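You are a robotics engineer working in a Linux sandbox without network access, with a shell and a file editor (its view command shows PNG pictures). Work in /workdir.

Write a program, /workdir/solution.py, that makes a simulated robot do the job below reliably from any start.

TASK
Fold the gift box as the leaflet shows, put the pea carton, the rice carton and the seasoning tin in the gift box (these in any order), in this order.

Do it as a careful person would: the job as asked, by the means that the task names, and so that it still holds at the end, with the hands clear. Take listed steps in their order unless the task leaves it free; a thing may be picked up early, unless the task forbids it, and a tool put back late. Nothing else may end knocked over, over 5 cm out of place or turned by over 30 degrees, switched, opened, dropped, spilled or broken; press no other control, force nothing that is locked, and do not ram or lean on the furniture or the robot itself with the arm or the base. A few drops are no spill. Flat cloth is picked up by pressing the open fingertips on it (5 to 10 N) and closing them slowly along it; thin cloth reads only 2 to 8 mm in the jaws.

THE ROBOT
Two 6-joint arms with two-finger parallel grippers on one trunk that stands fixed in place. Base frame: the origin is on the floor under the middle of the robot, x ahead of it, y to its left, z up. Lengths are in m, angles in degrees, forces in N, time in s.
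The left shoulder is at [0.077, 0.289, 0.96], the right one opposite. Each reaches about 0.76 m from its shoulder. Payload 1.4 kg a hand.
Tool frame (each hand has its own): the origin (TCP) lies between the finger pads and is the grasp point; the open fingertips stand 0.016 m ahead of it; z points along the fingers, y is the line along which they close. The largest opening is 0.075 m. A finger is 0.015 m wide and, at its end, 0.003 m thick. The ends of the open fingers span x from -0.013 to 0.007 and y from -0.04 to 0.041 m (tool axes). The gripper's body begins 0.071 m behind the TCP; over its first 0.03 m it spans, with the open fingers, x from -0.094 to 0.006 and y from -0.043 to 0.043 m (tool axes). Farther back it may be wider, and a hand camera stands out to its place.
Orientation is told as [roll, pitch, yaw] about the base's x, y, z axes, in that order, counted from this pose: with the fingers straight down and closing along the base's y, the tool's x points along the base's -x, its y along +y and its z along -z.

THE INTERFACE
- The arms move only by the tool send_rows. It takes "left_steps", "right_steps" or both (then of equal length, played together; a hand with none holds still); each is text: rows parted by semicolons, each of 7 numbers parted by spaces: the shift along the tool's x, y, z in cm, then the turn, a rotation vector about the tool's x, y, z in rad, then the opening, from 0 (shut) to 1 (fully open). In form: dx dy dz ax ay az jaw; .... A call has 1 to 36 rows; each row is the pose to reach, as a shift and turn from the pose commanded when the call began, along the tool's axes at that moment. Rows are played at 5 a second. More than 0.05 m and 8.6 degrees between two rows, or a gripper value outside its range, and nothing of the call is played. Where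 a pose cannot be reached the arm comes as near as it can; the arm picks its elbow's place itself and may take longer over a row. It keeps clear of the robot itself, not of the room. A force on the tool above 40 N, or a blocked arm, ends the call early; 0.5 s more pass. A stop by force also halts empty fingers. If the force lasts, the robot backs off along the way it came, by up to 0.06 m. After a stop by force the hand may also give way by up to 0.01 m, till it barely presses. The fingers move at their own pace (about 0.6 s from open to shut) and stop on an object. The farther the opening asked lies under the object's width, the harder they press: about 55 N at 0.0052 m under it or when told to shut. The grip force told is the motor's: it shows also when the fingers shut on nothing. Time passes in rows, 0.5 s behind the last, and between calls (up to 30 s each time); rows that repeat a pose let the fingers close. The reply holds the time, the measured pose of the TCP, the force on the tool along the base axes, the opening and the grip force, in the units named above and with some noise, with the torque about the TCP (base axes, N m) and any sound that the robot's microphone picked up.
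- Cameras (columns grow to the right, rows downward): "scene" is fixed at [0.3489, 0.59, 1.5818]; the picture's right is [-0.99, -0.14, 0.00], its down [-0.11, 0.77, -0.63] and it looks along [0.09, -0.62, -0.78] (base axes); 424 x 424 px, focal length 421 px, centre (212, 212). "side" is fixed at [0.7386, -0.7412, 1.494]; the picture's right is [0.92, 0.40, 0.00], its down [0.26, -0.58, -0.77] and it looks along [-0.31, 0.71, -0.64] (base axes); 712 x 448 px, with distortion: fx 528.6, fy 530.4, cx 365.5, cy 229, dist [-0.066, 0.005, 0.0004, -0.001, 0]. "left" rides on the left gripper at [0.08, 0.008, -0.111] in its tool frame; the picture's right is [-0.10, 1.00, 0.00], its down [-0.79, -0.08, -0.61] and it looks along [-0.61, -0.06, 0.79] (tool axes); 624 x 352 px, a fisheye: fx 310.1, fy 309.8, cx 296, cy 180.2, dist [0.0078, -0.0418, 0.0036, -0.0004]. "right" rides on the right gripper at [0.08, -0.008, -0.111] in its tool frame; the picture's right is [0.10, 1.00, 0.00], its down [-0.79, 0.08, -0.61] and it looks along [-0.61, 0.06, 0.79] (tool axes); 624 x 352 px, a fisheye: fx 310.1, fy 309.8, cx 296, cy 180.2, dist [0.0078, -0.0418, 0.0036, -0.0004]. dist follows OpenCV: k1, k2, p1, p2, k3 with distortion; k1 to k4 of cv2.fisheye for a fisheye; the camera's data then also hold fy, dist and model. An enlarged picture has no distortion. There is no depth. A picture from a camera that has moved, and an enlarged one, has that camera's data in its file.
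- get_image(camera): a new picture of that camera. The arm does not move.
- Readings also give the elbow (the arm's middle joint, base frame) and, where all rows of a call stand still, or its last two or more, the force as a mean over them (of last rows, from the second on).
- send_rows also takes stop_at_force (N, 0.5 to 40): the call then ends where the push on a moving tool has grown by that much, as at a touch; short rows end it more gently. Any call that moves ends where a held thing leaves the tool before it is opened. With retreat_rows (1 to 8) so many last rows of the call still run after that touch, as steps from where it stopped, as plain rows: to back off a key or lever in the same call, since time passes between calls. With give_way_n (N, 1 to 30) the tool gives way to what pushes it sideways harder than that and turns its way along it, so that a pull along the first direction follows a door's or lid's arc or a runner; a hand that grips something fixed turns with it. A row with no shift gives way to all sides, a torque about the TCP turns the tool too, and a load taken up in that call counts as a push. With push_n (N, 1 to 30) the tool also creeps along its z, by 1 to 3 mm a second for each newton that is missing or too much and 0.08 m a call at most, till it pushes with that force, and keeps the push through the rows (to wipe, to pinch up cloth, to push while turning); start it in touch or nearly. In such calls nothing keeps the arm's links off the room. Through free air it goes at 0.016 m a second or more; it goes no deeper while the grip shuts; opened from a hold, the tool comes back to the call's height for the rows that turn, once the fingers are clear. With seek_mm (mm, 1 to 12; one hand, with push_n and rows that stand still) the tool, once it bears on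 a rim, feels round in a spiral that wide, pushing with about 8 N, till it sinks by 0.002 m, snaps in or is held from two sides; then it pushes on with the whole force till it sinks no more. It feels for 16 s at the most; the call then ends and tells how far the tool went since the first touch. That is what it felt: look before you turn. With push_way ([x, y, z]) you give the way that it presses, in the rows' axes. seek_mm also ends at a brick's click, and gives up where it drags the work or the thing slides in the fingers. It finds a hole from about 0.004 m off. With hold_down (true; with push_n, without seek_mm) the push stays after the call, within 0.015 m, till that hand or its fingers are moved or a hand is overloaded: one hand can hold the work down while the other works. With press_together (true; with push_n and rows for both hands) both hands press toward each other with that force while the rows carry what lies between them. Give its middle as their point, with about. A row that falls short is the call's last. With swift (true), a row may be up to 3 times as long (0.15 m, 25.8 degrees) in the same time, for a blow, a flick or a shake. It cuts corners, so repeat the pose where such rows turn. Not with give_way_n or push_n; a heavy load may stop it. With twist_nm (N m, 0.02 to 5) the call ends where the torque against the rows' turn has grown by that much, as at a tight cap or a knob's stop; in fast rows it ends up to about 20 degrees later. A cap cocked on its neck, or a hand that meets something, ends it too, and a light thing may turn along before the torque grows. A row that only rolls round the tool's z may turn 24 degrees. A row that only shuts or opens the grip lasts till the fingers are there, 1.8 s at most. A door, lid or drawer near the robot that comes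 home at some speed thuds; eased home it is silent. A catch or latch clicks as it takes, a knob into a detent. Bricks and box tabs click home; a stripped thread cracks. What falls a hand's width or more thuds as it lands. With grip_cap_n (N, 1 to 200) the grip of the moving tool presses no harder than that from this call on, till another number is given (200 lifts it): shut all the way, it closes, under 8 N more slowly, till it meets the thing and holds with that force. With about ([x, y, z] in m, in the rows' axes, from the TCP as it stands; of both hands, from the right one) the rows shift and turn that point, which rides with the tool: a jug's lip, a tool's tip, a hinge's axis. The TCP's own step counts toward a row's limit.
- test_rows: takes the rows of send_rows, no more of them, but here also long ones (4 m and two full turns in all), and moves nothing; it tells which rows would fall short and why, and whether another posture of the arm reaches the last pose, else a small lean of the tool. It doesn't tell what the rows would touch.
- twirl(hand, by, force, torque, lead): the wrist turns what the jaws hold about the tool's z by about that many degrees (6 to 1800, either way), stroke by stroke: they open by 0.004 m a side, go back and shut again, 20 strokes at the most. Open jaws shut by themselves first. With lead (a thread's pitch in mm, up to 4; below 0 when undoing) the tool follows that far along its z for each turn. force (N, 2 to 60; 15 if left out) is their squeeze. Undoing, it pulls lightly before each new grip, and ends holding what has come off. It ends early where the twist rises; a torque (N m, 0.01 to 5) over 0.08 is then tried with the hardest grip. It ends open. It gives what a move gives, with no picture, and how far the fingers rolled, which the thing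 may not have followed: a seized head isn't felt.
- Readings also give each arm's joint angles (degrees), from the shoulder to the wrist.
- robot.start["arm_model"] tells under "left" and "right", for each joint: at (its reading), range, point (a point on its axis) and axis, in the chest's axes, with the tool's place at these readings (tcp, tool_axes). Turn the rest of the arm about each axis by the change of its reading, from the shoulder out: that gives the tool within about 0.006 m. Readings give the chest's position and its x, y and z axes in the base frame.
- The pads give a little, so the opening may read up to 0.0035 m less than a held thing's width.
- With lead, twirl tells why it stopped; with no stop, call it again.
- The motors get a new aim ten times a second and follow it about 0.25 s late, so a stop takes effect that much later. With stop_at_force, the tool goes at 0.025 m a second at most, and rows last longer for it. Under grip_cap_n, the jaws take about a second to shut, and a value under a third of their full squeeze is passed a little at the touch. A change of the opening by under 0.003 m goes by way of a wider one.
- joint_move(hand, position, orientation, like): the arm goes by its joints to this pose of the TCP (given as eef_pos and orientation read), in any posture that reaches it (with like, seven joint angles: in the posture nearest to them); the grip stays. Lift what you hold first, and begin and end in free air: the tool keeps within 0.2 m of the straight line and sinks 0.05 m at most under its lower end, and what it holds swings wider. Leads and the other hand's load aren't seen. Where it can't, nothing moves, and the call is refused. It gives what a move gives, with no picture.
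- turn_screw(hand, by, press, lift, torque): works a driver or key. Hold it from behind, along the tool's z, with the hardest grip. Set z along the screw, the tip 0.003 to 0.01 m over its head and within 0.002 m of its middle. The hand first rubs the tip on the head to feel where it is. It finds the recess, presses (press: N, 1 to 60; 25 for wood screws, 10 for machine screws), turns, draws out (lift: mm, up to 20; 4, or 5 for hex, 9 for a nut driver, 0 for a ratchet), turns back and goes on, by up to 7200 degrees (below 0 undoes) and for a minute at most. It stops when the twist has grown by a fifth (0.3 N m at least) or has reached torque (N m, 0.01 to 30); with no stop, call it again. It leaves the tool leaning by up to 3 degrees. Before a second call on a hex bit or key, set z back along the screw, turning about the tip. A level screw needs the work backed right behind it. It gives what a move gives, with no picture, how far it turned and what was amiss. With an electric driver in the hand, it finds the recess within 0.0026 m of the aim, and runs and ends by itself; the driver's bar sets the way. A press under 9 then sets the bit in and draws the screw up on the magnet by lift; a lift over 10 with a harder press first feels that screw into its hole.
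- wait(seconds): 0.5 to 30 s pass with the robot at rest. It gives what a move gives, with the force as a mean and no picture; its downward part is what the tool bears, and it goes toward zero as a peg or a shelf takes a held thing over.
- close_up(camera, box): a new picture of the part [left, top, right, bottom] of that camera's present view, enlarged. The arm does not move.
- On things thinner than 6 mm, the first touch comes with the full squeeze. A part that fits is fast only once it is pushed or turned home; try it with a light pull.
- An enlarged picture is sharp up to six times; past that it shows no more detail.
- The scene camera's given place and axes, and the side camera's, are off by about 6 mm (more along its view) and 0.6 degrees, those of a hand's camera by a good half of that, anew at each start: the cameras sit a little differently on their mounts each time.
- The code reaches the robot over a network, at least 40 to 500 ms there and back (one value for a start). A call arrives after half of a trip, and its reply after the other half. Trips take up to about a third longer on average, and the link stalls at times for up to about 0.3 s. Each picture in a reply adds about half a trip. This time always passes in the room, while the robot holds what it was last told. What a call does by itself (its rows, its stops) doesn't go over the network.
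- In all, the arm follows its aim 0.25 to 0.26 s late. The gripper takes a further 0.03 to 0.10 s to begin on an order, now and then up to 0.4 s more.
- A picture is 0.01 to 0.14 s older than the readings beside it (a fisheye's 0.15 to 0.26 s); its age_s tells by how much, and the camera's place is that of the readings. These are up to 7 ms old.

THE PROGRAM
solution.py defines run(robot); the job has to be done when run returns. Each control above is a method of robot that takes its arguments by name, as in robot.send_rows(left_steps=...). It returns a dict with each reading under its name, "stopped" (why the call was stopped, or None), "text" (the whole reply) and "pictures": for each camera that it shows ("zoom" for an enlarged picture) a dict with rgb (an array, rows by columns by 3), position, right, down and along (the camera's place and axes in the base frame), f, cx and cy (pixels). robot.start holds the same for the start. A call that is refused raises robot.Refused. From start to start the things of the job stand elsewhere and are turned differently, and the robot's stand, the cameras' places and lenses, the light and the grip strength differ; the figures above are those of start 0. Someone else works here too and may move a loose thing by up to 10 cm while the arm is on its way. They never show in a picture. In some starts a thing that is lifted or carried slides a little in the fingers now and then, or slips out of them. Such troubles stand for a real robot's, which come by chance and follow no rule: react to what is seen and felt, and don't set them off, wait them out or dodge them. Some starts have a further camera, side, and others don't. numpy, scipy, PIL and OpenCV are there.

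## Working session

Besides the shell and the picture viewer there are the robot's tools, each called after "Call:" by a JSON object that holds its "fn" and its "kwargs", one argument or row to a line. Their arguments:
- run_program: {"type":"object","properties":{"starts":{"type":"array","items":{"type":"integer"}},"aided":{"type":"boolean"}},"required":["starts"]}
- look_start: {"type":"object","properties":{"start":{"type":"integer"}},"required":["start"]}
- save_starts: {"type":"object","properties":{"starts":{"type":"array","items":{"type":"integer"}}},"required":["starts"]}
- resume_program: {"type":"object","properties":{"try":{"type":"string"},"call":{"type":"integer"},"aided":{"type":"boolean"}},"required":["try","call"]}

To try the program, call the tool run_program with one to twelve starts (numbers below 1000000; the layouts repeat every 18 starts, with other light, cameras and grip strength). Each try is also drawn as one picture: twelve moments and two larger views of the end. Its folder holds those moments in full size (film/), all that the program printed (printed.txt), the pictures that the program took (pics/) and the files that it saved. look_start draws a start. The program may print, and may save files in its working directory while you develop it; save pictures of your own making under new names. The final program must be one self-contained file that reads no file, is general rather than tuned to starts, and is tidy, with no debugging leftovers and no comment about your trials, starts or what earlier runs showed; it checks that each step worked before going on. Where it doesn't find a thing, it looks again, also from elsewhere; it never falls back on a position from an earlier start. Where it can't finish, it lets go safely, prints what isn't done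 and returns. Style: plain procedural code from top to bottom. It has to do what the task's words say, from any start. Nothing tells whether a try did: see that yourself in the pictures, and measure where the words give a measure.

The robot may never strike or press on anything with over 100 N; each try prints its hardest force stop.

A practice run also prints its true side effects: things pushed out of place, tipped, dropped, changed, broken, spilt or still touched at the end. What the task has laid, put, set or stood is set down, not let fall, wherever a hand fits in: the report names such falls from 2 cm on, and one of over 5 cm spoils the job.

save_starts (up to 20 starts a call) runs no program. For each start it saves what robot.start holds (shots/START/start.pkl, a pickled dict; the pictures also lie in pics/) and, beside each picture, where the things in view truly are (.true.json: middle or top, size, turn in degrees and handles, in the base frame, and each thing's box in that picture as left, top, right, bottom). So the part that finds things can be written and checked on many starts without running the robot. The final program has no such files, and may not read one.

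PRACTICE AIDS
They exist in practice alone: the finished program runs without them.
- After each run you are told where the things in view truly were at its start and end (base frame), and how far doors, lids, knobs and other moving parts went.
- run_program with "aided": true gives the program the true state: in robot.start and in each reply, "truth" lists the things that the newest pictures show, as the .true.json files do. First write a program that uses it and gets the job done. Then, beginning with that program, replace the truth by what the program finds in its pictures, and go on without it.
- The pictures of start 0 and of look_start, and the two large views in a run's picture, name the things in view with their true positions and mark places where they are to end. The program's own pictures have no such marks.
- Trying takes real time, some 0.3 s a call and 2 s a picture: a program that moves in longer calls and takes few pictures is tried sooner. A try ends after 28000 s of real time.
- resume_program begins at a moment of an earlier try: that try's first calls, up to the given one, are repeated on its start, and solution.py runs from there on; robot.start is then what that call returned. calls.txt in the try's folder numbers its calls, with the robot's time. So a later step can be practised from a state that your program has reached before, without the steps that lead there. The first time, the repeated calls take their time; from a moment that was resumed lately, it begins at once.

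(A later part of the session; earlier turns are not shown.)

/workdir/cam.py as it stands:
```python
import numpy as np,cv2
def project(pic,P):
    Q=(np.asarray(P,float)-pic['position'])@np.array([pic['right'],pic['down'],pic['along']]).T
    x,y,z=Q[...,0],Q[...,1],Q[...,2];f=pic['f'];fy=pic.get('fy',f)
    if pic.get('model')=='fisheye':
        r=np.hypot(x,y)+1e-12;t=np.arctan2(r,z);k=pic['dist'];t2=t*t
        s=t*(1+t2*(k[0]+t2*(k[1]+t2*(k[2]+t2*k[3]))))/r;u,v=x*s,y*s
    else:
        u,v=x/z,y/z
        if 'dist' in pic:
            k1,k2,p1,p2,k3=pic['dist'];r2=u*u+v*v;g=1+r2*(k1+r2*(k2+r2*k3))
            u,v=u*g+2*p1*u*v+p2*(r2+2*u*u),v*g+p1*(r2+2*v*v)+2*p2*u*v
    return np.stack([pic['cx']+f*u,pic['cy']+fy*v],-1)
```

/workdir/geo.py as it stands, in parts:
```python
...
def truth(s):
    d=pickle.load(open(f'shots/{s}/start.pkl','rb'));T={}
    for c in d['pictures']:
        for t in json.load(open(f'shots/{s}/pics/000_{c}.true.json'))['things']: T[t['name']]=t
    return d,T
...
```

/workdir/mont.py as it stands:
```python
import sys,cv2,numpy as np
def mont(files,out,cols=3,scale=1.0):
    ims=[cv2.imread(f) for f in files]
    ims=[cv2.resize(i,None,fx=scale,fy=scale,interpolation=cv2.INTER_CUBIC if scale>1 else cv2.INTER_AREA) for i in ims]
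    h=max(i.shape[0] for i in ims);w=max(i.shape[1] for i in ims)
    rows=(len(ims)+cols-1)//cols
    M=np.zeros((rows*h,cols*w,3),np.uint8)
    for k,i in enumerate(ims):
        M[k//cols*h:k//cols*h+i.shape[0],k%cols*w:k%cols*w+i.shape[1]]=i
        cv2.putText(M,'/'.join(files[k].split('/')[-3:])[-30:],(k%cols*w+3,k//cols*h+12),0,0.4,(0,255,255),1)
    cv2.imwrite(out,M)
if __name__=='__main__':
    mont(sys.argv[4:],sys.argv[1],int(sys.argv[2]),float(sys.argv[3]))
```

```bash
cd /workdir; echo ------; cat dev.py; echo ------; cat e1.py; ls; ls runs
```

```text
------
import numpy as np, cv2, time, re
from scipy.spatial.transform import Rotation as Rot
R0=np.diag([-1.,1.,-1.])
S={}
LOG=open('log.txt','w')
def log(*a):
    print(*a,file=LOG,flush=True)
def rx(a): return Rot.from_euler('x',a,degrees=True).as_matrix()
def ry(a): return Rot.from_euler('y',a,degrees=True).as_matrix()
def rz(a): return Rot.from_euler('z',a,degrees=True).as_matrix()
def rpy2R(o): return Rot.from_euler('xyz',o,degrees=True).as_matrix()@R0
def R2rpy(R): return Rot.from_matrix(R@R0).as_euler('xyz',degrees=True).tolist()
def V(*a): return np.array(a,float)
def note(r):
    if 'left_eef_pos' in r: S['r']=r
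    if r.get('truth'):
        for t in r['truth']: S['T'][t['name']]=t
        S['seen']={t['name'] for t in r['truth']}
    return r
def meas(h):
    r=S['r']; return np.array(r[h+'_eef_pos']),rpy2R(r[h+'_orientation'])
def init(robot):
    S['robot']=robot;S['T']={};note(robot.start)
    if 'left_eef_pos' not in robot.start: note(robot.wait(seconds=0.5))
    setmodel(robot.start)
    for h in('left','right'):
        p,R=meas(h);S[h]=dict(p=p,R=R,jaw=float(np.clip(S['r'][h+'_opening']/0.075,0,1)))
        if S[h]['jaw']>0.98:S[h]['jaw']=1.
def jm(h,p,R,**k):
    r=note(S['robot'].joint_move(hand=h,position=[float(x) for x in p],orientation=R2rpy(R),**k))
    S[h]['p']=np.array(p,float);S[h]['R']=R;return r
def dense(h,wps,step,turn):
    p,R,j=S[h]['p'],S[h]['R'],S[h]['jaw'];out=[]
    for w in wps:
        q,Q,k=w
        q=p if q is None else np.array(q,float);Q=R if Q is None else Q;k=j if k is None else k
        rv=Rot.from_matrix(R.T@Q).as_rotvec()
        n=max(1,int(np.ceil(max(np.linalg.norm(q-p)/step,np.degrees(np.linalg.norm(rv))/turn)-1e-6)))
        for i in range(1,n+1): out.append((p+(q-p)*i/n,R@Rot.from_rotvec(rv*i/n).as_matrix(),j+(k-j)*i/n))
        p,R,j=q,Q,k
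    return out
def text(h,rows):
    p,R=S[h]['p'],S[h]['R']
    return ';'.join(' '.join('%.4f'%x for x in [*(100*R.T@(q-p)),*Rot.from_matrix(R.T@Q).as_rotvec(),min(1,max(0,k))]) for q,Q,k in rows)
def go2(paths,step=0.03,turn=8,**kw):
    D={h:dense(h,w,step,turn) for h,w in paths.items()}
    n=max(len(d) for d in D.values())
    for d in D.values(): d+= [d[-1]]*(n-len(d))
    for i in range(0,n,36):
        r=note(S['robot'].send_rows(**{h+'_steps':text(h,d[i:i+36]) for h,d in D.items()},**kw))
        for h,d in D.items():
            q,Q,k=d[i:i+36][-1];S[h]=dict(p=q,R=Q,jaw=k)
            if r['stopped']:
                p,R=meas(h);S[h]['p']=p;S[h]['R']=R
        extra=[l for l in r['text'].split('\n') if not re.match(r'(left|right|chest|time|stops)[_ ]',l)]
        extra=[e[:110] for e in extra if 'as much as was asked' not in e]
        if extra: log('   !!',extra)
        if r['stopped']: break
    return r
def go(h,*wps,**kw): return go2({h:wps},**kw)
SH={'back wall':'B','front wall':'F','left back ear':'lb','left front ear':'lf','right back ear':'rb','right front ear':'rf','left outer wall':'LO','left wall top':'LT','left inner wall':'LI','right outer wall':'RO','right wall top':'RT','right inner wall':'RI'}
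def boxframe():
    T=S['T'];b=T['gift box'];a=b['yaw']-90
    a=(a+90)%180-90
    return V(b['centre'][0],b['centre'][1],0.74),rz(a)
def st(tag,h=None):
    T=S['T'];b=T['gift box'];r=S['r']
    s='%-7s box %s y%.0f t%s '%(tag,np.round(np.array(b['centre'])*1000).astype(int).tolist(),b['yaw'],b['tilt'])
    s+=' '.join('%s%s%.0f'%(v,'=' if 'gift box '+k in S['seen'] else '?',T['gift box '+k]['now']) for k,v in SH.items() if 'gift box '+k in T and abs(T['gift box '+k]['now'])>0.4)
    for g in([h] if isinstance(h,str) else h or []):
        c,B=S.get('frame') or boxframe();p,R=meas(g)
        tip=B.T@(p+R[:,2]*0.016-c)*1000;e=B.T@(S[g]['p']-p)*1000
        s+=' | %s tip %s lag %s F %s o%.1f'%(g[0],np.round(tip,1).tolist(),np.round(e,1).tolist(),np.round(B.T@r[g+'_contact_force']).astype(int).tolist(),r[g+'_opening']*1000)
    log(s)
def tippose(x,y,z,R,off=(0,0,0.016)):
    c,B=S['frame'];Q=B@R
    return c+B@V(x,y,z)/1000-Q@V(*off),Q
def snap(name,cam,P=None,r=0.15):
    rb=S['robot']
    if P is None: p=note(rb.get_image(camera=cam))['pictures'][cam]
    else:
        pic=S['cams'][cam];uv=project(pic,P);w=pic['f']*r/np.linalg.norm(P-pic['position']);H,W=pic['rgb'].shape[:2]
        p=note(rb.close_up(camera=cam,box=[int(max(0,uv[0]-w)),int(max(0,uv[1]-w)),int(min(W,uv[0]+w)),int(min(H,uv[1]+w))]))['pictures']['zoom']
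    cv2.imwrite(name+'.png',p['rgb'][:,:,::-1]);return p
def project(pic,P):
    Q=(np.asarray(P,float)-pic['position'])@np.array([pic['right'],pic['down'],pic['along']]).T
    x,y,z=Q[...,0],Q[...,1],Q[...,2];f=pic['f'];fy=pic.get('fy',f)
    if pic.get('model')=='fisheye':
        r=np.hypot(x,y)+1e-12;t=np.arctan2(r,z);k=pic['dist'];t2=t*t
        s=t*(1+t2*(k[0]+t2*(k[1]+t2*(k[2]+t2*k[3]))))/r;u,v=x*s,y*s
    else:
        u,v=x/z,y/z
        if 'dist' in pic:
            k1,k2,p1,p2,k3=pic['dist'];r2=u*u+v*v;g=1+r2*(k1+r2*(k2+r2*k3))
            u,v=u*g+2*p1*u*v+p2*(r2+2*u*u),v*g+p1*(r2+2*v*v)+2*p2*u*v
    return np.stack([pic['cx']+f*u,pic['cy']+fy*v],-1)
JO=[0,1,3,4,5,6]
KP=V(80,80,80,10,10,10)
def rotm(a,t):
    K=np.array([[0,-a[2],a[1]],[a[2],0,-a[0]],[-a[1],a[0],0]]);return np.eye(3)+np.sin(t)*K+(1-np.cos(t))*K@K
def model(h):
    m=S['model'][h]
    ax=np.array(m['axis'])[JO];ax/=np.linalg.norm(ax,axis=1,keepdims=True)
    return dict(at=np.radians(m['at'])[JO],pt=np.array(m['point'])[JO]+[0,0,0.96],ax=ax,tcp=np.array(m['tcp'])+[0,0,0.96],R=Rot.from_matrix(np.array(m['tool_axes']).T).as_matrix(),rng=np.radians(m['range'])[JO])
def fk(h,q):
    m=S['M'][h];R=np.eye(3);t=np.zeros(3);P=[];A=[]
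    for i in range(6):
        P.append(R@m['pt'][i]+t);A.append(R@m['ax'][i])
        Q=rotm(m['ax'][i],q[i]-m['at'][i]);t=t+R@(m['pt'][i]-Q@m['pt'][i]);R=R@Q
    p=R@m['tcp']+t;P=np.array(P);A=np.array(A)
    return p,R@m['R'],np.vstack([np.cross(A,p-P).T,A.T]),P
def ik(h,p,R,q):
    q=np.array(q,float)
    for i in range(40):
        a,Q,J,_=fk(h,q);e=np.r_[p-a,Rot.from_matrix(R@Q.T).as_rotvec()]
        if np.abs(e).max()<1e-6:break
        d=np.linalg.solve(J.T@J+1e-5*np.eye(6),J.T@e);q+=d*min(1,0.4/np.abs(d).max())
    return q
def qmeas(h): return np.radians(S['r'][h+'_joint angles'])[JO]
def setmodel(start):
    S['model']=start['arm_model'];S['M']={h:model(h) for h in('left','right')}
def loaded(h,p,R,F,off=(0,0,0.016)):
    "command that makes the hand, standing at p,R, exert F (base frame) at the point off"
    q=ik(h,p,R,qmeas(h));_,_,J,_=fk(h,q)
    tau=J.T@np.r_[F,np.cross(R@V(*off),F)]
    a,Q,_,_=fk(h,q+tau/KP);return a,Q
def jst(tag,h):
    r=S['r'];q=qmeas(h);qc=ik(h,S[h]['p'],S[h]['R'],q);p,R=meas(h);q=ik(h,p,R,q);J=fk(h,q)[2]
    F=np.array(r.get(h+'_mean force',r[h+'_contact_force']));tau=-J.T@np.r_[F,r[h+'_wrist_torque']]
    log(tag,'dq',np.round(np.degrees(qc-q),2).tolist(),'tau',np.round(tau,2).tolist(),'F',np.round(F,1).tolist(),'q',np.round(np.degrees(q)).astype(int).tolist())
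    return qc-q,tau
def L(h,x,y,z,R,F=(0,0,0),off=(0,0,0.016)):
    p,Q=tippose(x,y,z,R,off)
    return loaded(h,p,Q,S['frame'][1]@V(*F),off) if np.any(F) else (p,Q)
def tip(h,off=(0,0,0.016)):
    c,B=S['frame'];p,R=meas(h);return B.T@(p+R@V(*off)-c)*1000
def touch(h,x,y,R,jaw,off=(0,0,0.016),z=0):
    go(h,(*L(h,x,y,z+12,R,off=off),jaw),step=0.015)
    go(h,(*L(h,x,y,z,R,(0,0,-6),off),jaw),step=0.004,turn=2)
    z=tip(h,off)[2]
    go(h,(*L(h,x,y,z,R,(0,0,-4),off),jaw),step=0.004,turn=2)
    return tip(h,off)[2]
def down(h,dz=0.03,f=3):
    p,R=S[h]['p'],S[h]['R']
    r=go(h,(p-V(0,0,dz),None,None),step=0.003,stop_at_force=f);S[h]['R']=R
    return r
def I(o): return (0,-o/2000,0.016)
def O(o): return (0,o/2000,0.016)
def angs(): return {v:S['T']['gift box '+k]['now'] for k,v in SH.items() if abs(S['T'].get('gift box '+k,{}).get('now',0))>0.9}
def ang(v): return S['T']['gift box '+[k for k in SH if SH[k]==v][0]]['now']
def down(h,dz=0.03,f=3):
    p,R=S[h]['p'],S[h]['R'];keep={g:dict(S[g]) for g in('left','right')}
    r=go(h,(p-V(0,0,dz),None,None),step=0.003,stop_at_force=f)
    if r['stopped']: S[h]['R']=R;S[h]['p']=V(p[0],p[1],meas(h)[0][2])
    return r
def settle(h,p,R,n=1):
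    for i in range(n):
        a,Q=meas(h);e=p-a
        if np.linalg.norm(e)<0.0008: break
        go(h,(S[h]['p']+0.8*e,None,None))
def opening(h): return S['r'][h+'_opening']*1000
------
def pinch(h,E,yaw,tilt,N=24,cap=13,a0=-3):
    S['frame']=boxframe();n=rz(yaw)@V(0,1,0);RR=lambda a: rz(yaw)@rx(a)@R0
    E=V(*E,0)+n*4
    jm(h,*tippose(E[0],E[1],75,RR(a0),O(75)));go(h,(*tippose(E[0],E[1],14,RR(a0),O(75)),1),step=0.015)
    settle(h,*tippose(E[0],E[1],14,RR(a0),O(75)))
    down(h);P=tip(h,O(75))
    go(h,*[(*L(h,*P,RR(a0),(0,0,-f),O(75)),1) for f in(2,4,6,8)]);P=tip(h,I(75))
    go(h,*[(*L(h,*P,RR(a0),(0,0,-f),I(75)),None) for f in np.linspace(8,N,7)])
    go(h,(None,None,0),(None,None,0),(None,None,0),grip_cap_n=cap)
    o=opening(h);P=tip(h,I(o));log('pinch',o,P.round(1),angs())
    if tilt:
        A=np.linspace(a0,tilt,int(np.ceil((tilt-a0)/7))+1)[1:]
        go(h,*[(*L(h,*P,RR(a),(0,0,-N),I(o)),0) for a in A],turn=8.5,step=0.049);o=opening(h)
        log('  tilted',o,tip(h,I(o)).round(),S['r'][h+'_contact_force'],angs())
        if o<20: return
        P=tip(h,I(o));a=tilt
        go(h,*[(*L(h,*P,RR(a*f/N),(0,0,-f),I(o)),0) for f in(N*.75,N*.5,N*.25,0)],turn=8.5,step=0.049,grip_cap_n=1)
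        go(h,(*tippose(*(P+V(0,0,6)),RR(0),I(o)),None),(None,None,1),(*tippose(*(P+V(0,0,75)),RR(0),I(o)),1),grip_cap_n=200)
        log('  rest',angs())
def overfold(h,X,Y,yaw,lean):
    S['frame']=boxframe();RR=lambda a: rz(yaw)@rx(a)@R0;off=(0,0,0.016+0.014)
    jm(h,*tippose(X,Y,65,RR(0),off));go(h,(*tippose(X,Y,1.5,RR(0),off),1),step=0.015)
    go(h,(None,None,0),(None,None,0),grip_cap_n=200);st('grip',h)
    go(h,*[(*L(h,X,Y,1.5,RR(a),(0,0,-3),off),0) for a in np.linspace(0,lean,int(lean/5)+2)[1:]]);st('over%d'%lean,h);jst('',h)
    go(h,*[(*L(h,X,Y,1.5,RR(a),(0,0,-1),off),0) for a in np.linspace(lean,0,int(lean/7)+2)[1:]])
    go(h,(None,None,1),(*tippose(X,Y,65,RR(0),off),1));log('  rest',angs())
def run(robot):
    init(robot);S['cams']=robot.start['pictures'];S['frame']=boxframe();c,B=S['frame']
    h='left'
    for sg,w in((1,'B'),(-1,'F')):
        for k in range(5):
            th=np.radians(ang(w))
            if th>np.radians(50):break
            pinch(h,(sg*(69+53*np.cos(th)+1.5*np.sin(th)),40),-90*sg,32)
            if opening(h)<20:
                go(h,(None,None,0.5),grip_cap_n=200);go(h,(S[h]['p']+V(0,0,0.08),None,1));log('  rest',angs())
        for lean in(10,25,35,45): overfold(h,69*sg,40,-90*sg,lean)
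        note(robot.wait(seconds=20));log('20s',angs())
    snap('a','left');snap('b','scene',c,0.25)
cam.py
dev.py
e1.py
geo.py
mont.py
pics
runs
shots
solution.py
start0
v
002_start3
003_start3
004_start14
005_start14
006_start14
007_start14
008_start14
009_start14
010_start14
011_start14
012_start14
013_start14
014_start14
015_start14
016_start14
017_start14
018_start14
```

View /workdir/start0/pics/000_scene.png

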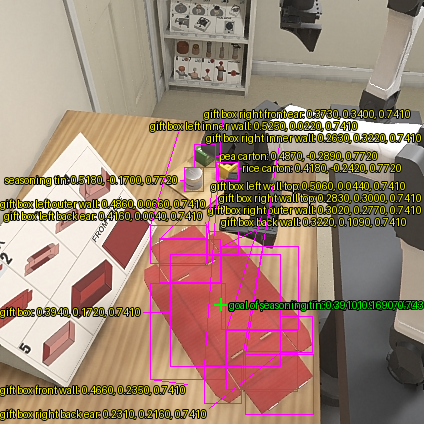

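View /workdir/start0/pics/000_side.png

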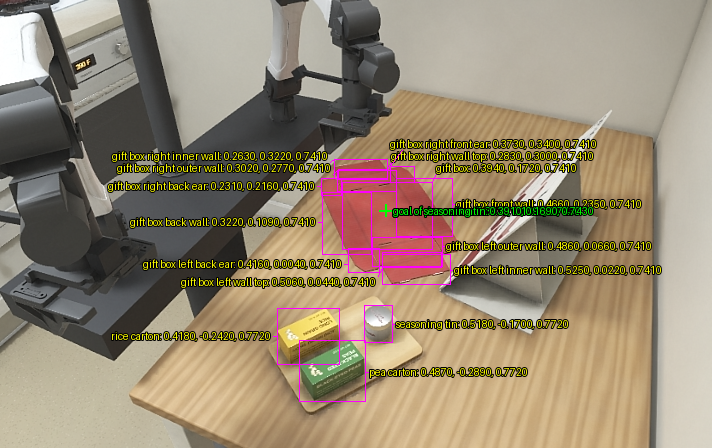

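```bash
cd /workdir; cat geo.py; cat > ortho.py <<'E'
import numpy as np, cv2, pickle, json, sys
from geo import truth
from cam import project
def ortho(pic,z=0.74,res=0.004,x0=0.0,x1=0.9,y0=-0.6,y1=0.8):
    xs=np.arange(x1,x0,-res);ys=np.arange(y1,y0,-res)
    P=np.stack([*np.meshgrid(xs,ys,indexing='ij'),np.full((len(xs),len(ys)),z)],-1)
    uv=project(pic,P).astype(np.float32)
    return cv2.remap(pic['rgb'],uv[...,0],uv[...,1],cv2.INTER_LINEAR)
if __name__=='__main__':
    out=[]
    for s in range(18):
        st,T=truth(s);im=ortho(st['pictures']['side'])[:,:,::-1].copy()
        f=lambda x,y:(int((0.8-y)/0.004),int((0.9-x)/0.004))
        for y in(0.3,-0.3):
            cv2.circle(im,f(0.06,y),120,(255,255,0),1);cv2.circle(im,f(0.06,y),3,(255,255,0),-1)
        cv2.line(im,f(0,0),f(0.9,0),(0,255,0),1)
        cv2.putText(im,str(s),(5,20),0,0.7,(255,255,255),2);out.append(im)
    cv2.imwrite('v/a.png',np.vstack([np.hstack(out[i:i+4]+[out[0]*0]*(4-len(out[i:i+4]))) for i in range(0,18,4)]))
    print(json.dumps(T['gift box left inner wall']));print(json.dumps(T['gift box']));print(list(T))
E
python3 ortho.py
```

```text
import json,pickle,numpy as np
def truth(s):
    d=pickle.load(open(f'shots/{s}/start.pkl','rb'));T={}
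    for c in d['pictures']:
        for t in json.load(open(f'shots/{s}/pics/000_{c}.true.json'))['things']: T[t['name']]=t
    return d,T
if __name__=='__main__':
    acc={}
    for s in range(18):
        d,T=truth(s)
        b=T['gift box'];c=np.array(b['centre']);a=np.radians(b['yaw'])
        R=np.array([[np.cos(a),np.sin(a),0],[-np.sin(a),np.cos(a),0],[0,0,1]])
        for n,t in T.items():
            if 'moves' in t:
                for k in('centre','pivot'): acc.setdefault((n,k),[]).append(R@(np.array(t[k])-c))
                for h in t.get('handles',[]): acc.setdefault((n,'h'),[]).append(R@(np.array(h)-c))
    for k in sorted(acc): print(k,np.round(np.mean(acc[k],0)*1000,1),len(acc[k]))Traceback (most recent call last):
  File "/workdir/ortho.py", line 19, in <module>
    print(json.dumps(T['gift box left inner wall']));print(json.dumps(T['gift box']));print(list(T))
                     ~^^^^^^^^^^^^^^^^^^^^^^^^^^^^
KeyError: 'gift box left inner wall'
```

View /workdir/v/a.png

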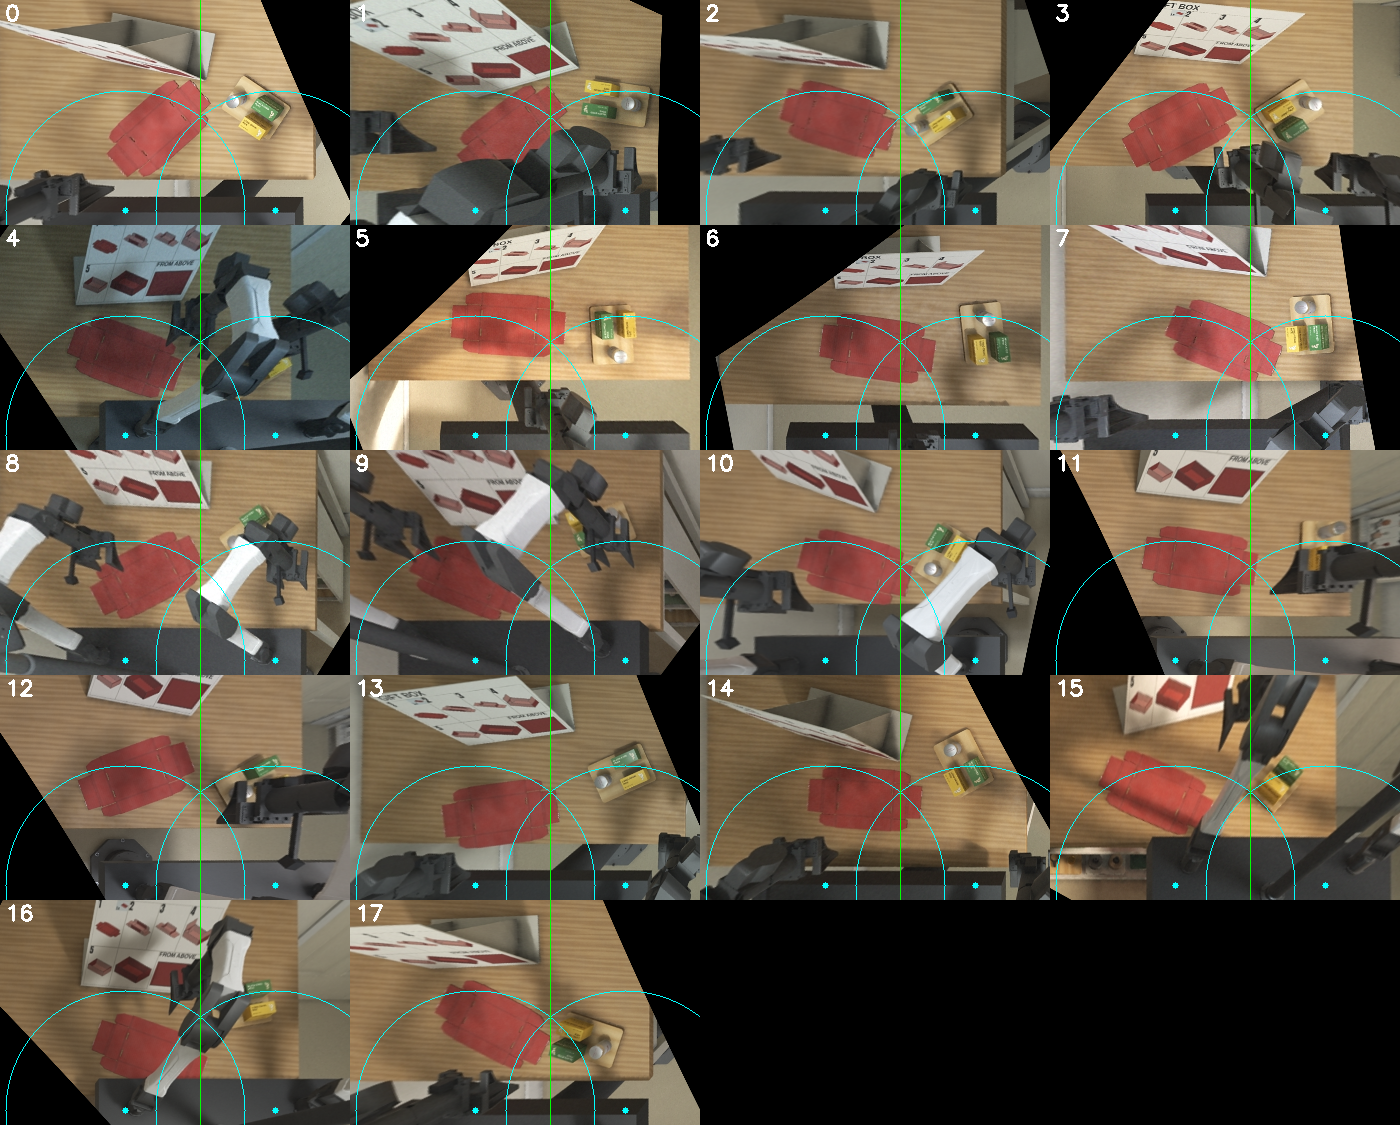

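```bash
cd /workdir
ls runs/018_start14 runs/017_start14 runs/003_start3 runs/003_start3/pics | head -60; cat cam.py; python3 -c "
import pickle
d=pickle.load(open('shots/14/start.pkl','rb'))
print([k for k in d]);p=d['pictures']['left'];print({k:v for k,v in p.items() if k!='rgb'})
"
```

```text
runs/003_start3:
calls.txt
film
film.png
pics
printed.txt
solution.py

runs/003_start3/pics:
000_left.json
000_left.png
000_right.json
000_right.png
000_scene.json
000_scene.png
000_side.json
000_side.png
007_left.json
007_left.png
008_zoom.json
008_zoom.png
009_zoom.json
009_zoom.png
010_zoom.json
010_zoom.png
012_zoom.json
012_zoom.png
013_zoom.json
013_zoom.png
020_left.json
020_left.png
021_scene.json
021_scene.png

runs/017_start14:
calls.txt
film
film.png
log.txt
pics
printed.txt
solution.py

runs/018_start14:
a.png
b.png
calls.txt
film
film.png
log.txt
pics
printed.txt
solution.py
import numpy as np,cv2
def project(pic,P):
    Q=(np.asarray(P,float)-pic['position'])@np.array([pic['right'],pic['down'],pic['along']]).T
    x,y,z=Q[...,0],Q[...,1],Q[...,2];f=pic['f'];fy=pic.get('fy',f)
    if pic.get('model')=='fisheye':
        r=np.hypot(x,y)+1e-12;t=np.arctan2(r,z);k=pic['dist'];t2=t*t
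        s=t*(1+t2*(k[0]+t2*(k[1]+t2*(k[2]+t2*k[3]))))/r;u,v=x*s,y*s
    else:
        u,v=x/z,y/z
        if 'dist' in pic:
            k1,k2,p1,p2,k3=pic['dist'];r2=u*u+v*v;g=1+r2*(k1+r2*(k2+r2*k3))
            u,v=u*g+2*p1*u*v+p2*(r2+2*u*u),v*g+p1*(r2+2*v*v)+2*p2*u*v
    return np.stack([pic['cx']+f*u,pic['cy']+fy*v],-1)
['stopped', 'text', 'time_s', 'left_eef_pos', 'left_orientation', 'left_contact_force', 'left_wrist_torque', 'left_opening', 'left_finger_force', 'left_joint angles', 'left_elbow', 'right_eef_pos', 'right_orientation', 'right_contact_force', 'right_wrist_torque', 'right_opening', 'right_finger_force', 'right_joint angles', 'right_elbow', 'chest position', 'chest axes', 'pictures', 'arm_model']
{'position': array([0.242 , 0.0938, 1.0641]), 'right': array([ 0.1014,  0.9948, -0.0099]), 'down': array([ 0.7864, -0.0741,  0.6134]), 'along': array([ 0.6095, -0.0701, -0.7897]), 'f': 310.1, 'cx': 296.0, 'cy': 180.2, 'fy': 309.8, 'dist': array([ 0.0078, -0.0418,  0.0036, -0.0004]), 'model': 'fisheye', 'age_s': 0.195}
```

```bash
cd /workdir; python3 mont.py v/a.png 2 1 runs/018_start14/a.png runs/017_start14/a.png shots/0/pics/000_left.png shots/2/pics/000_left.png 2>&1 | tail -1
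```

```text
(no output)
```

View /workdir/v/a.png

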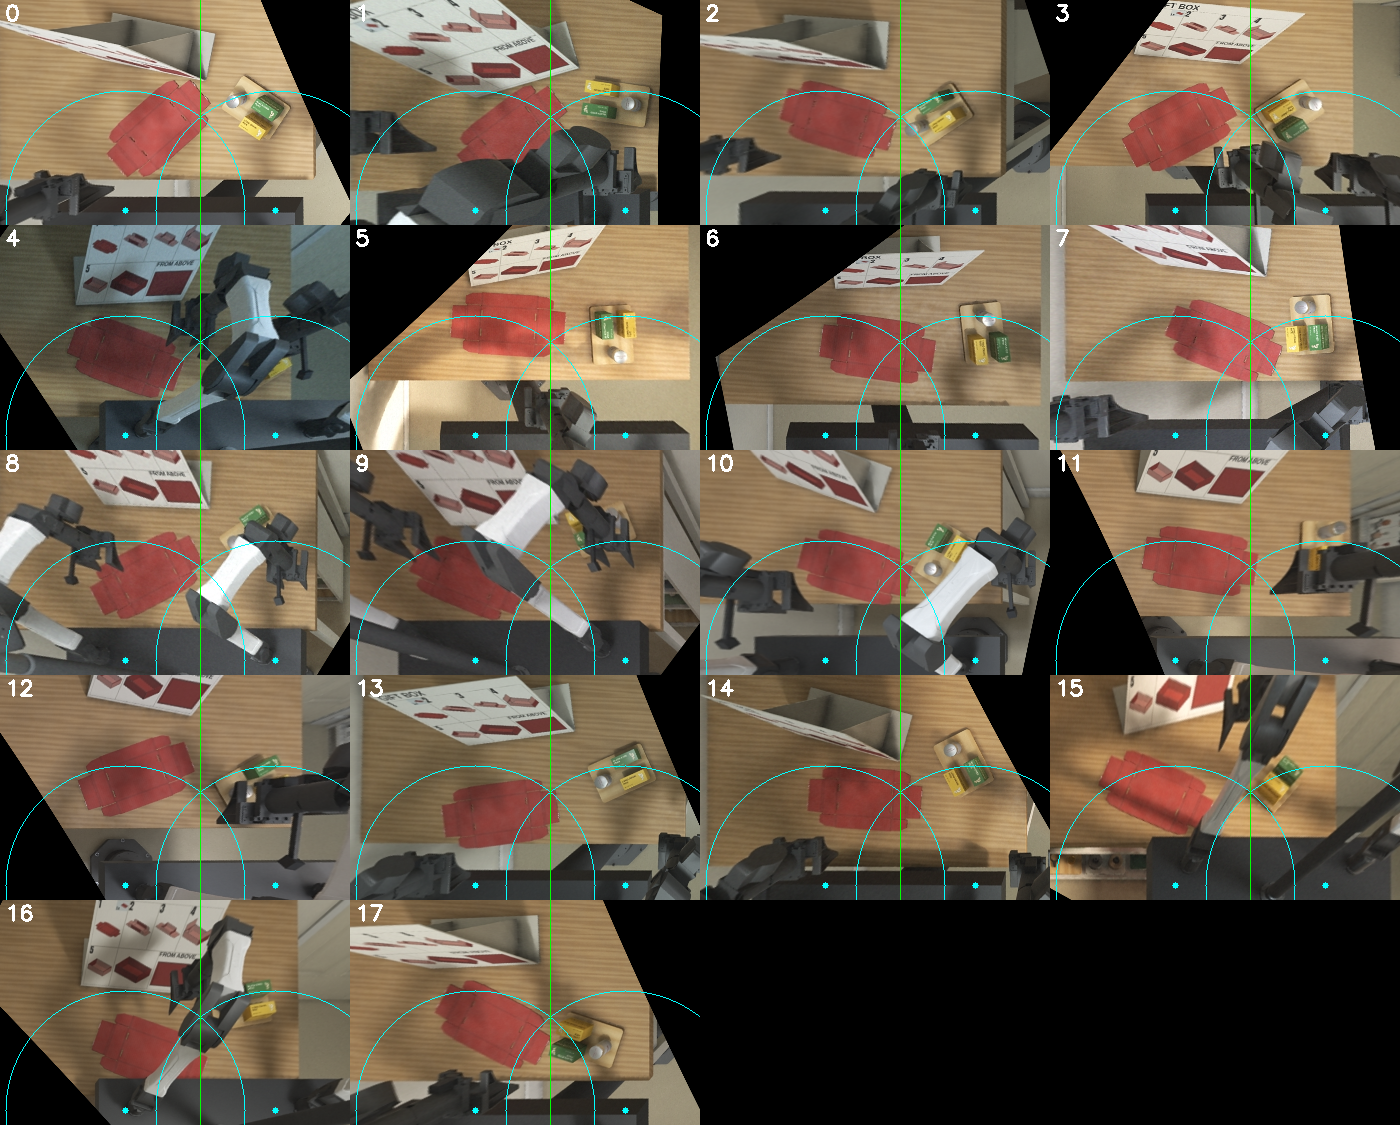

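```bash
cd /workdir; python3 mont.py v/b.png 2 1 runs/018_start14/a.png runs/003_start3/pics/007_left.png shots/0/pics/000_left.png shots/2/pics/000_left.png; ls runs/*/pics | grep -c zoom
```

```text
44
```

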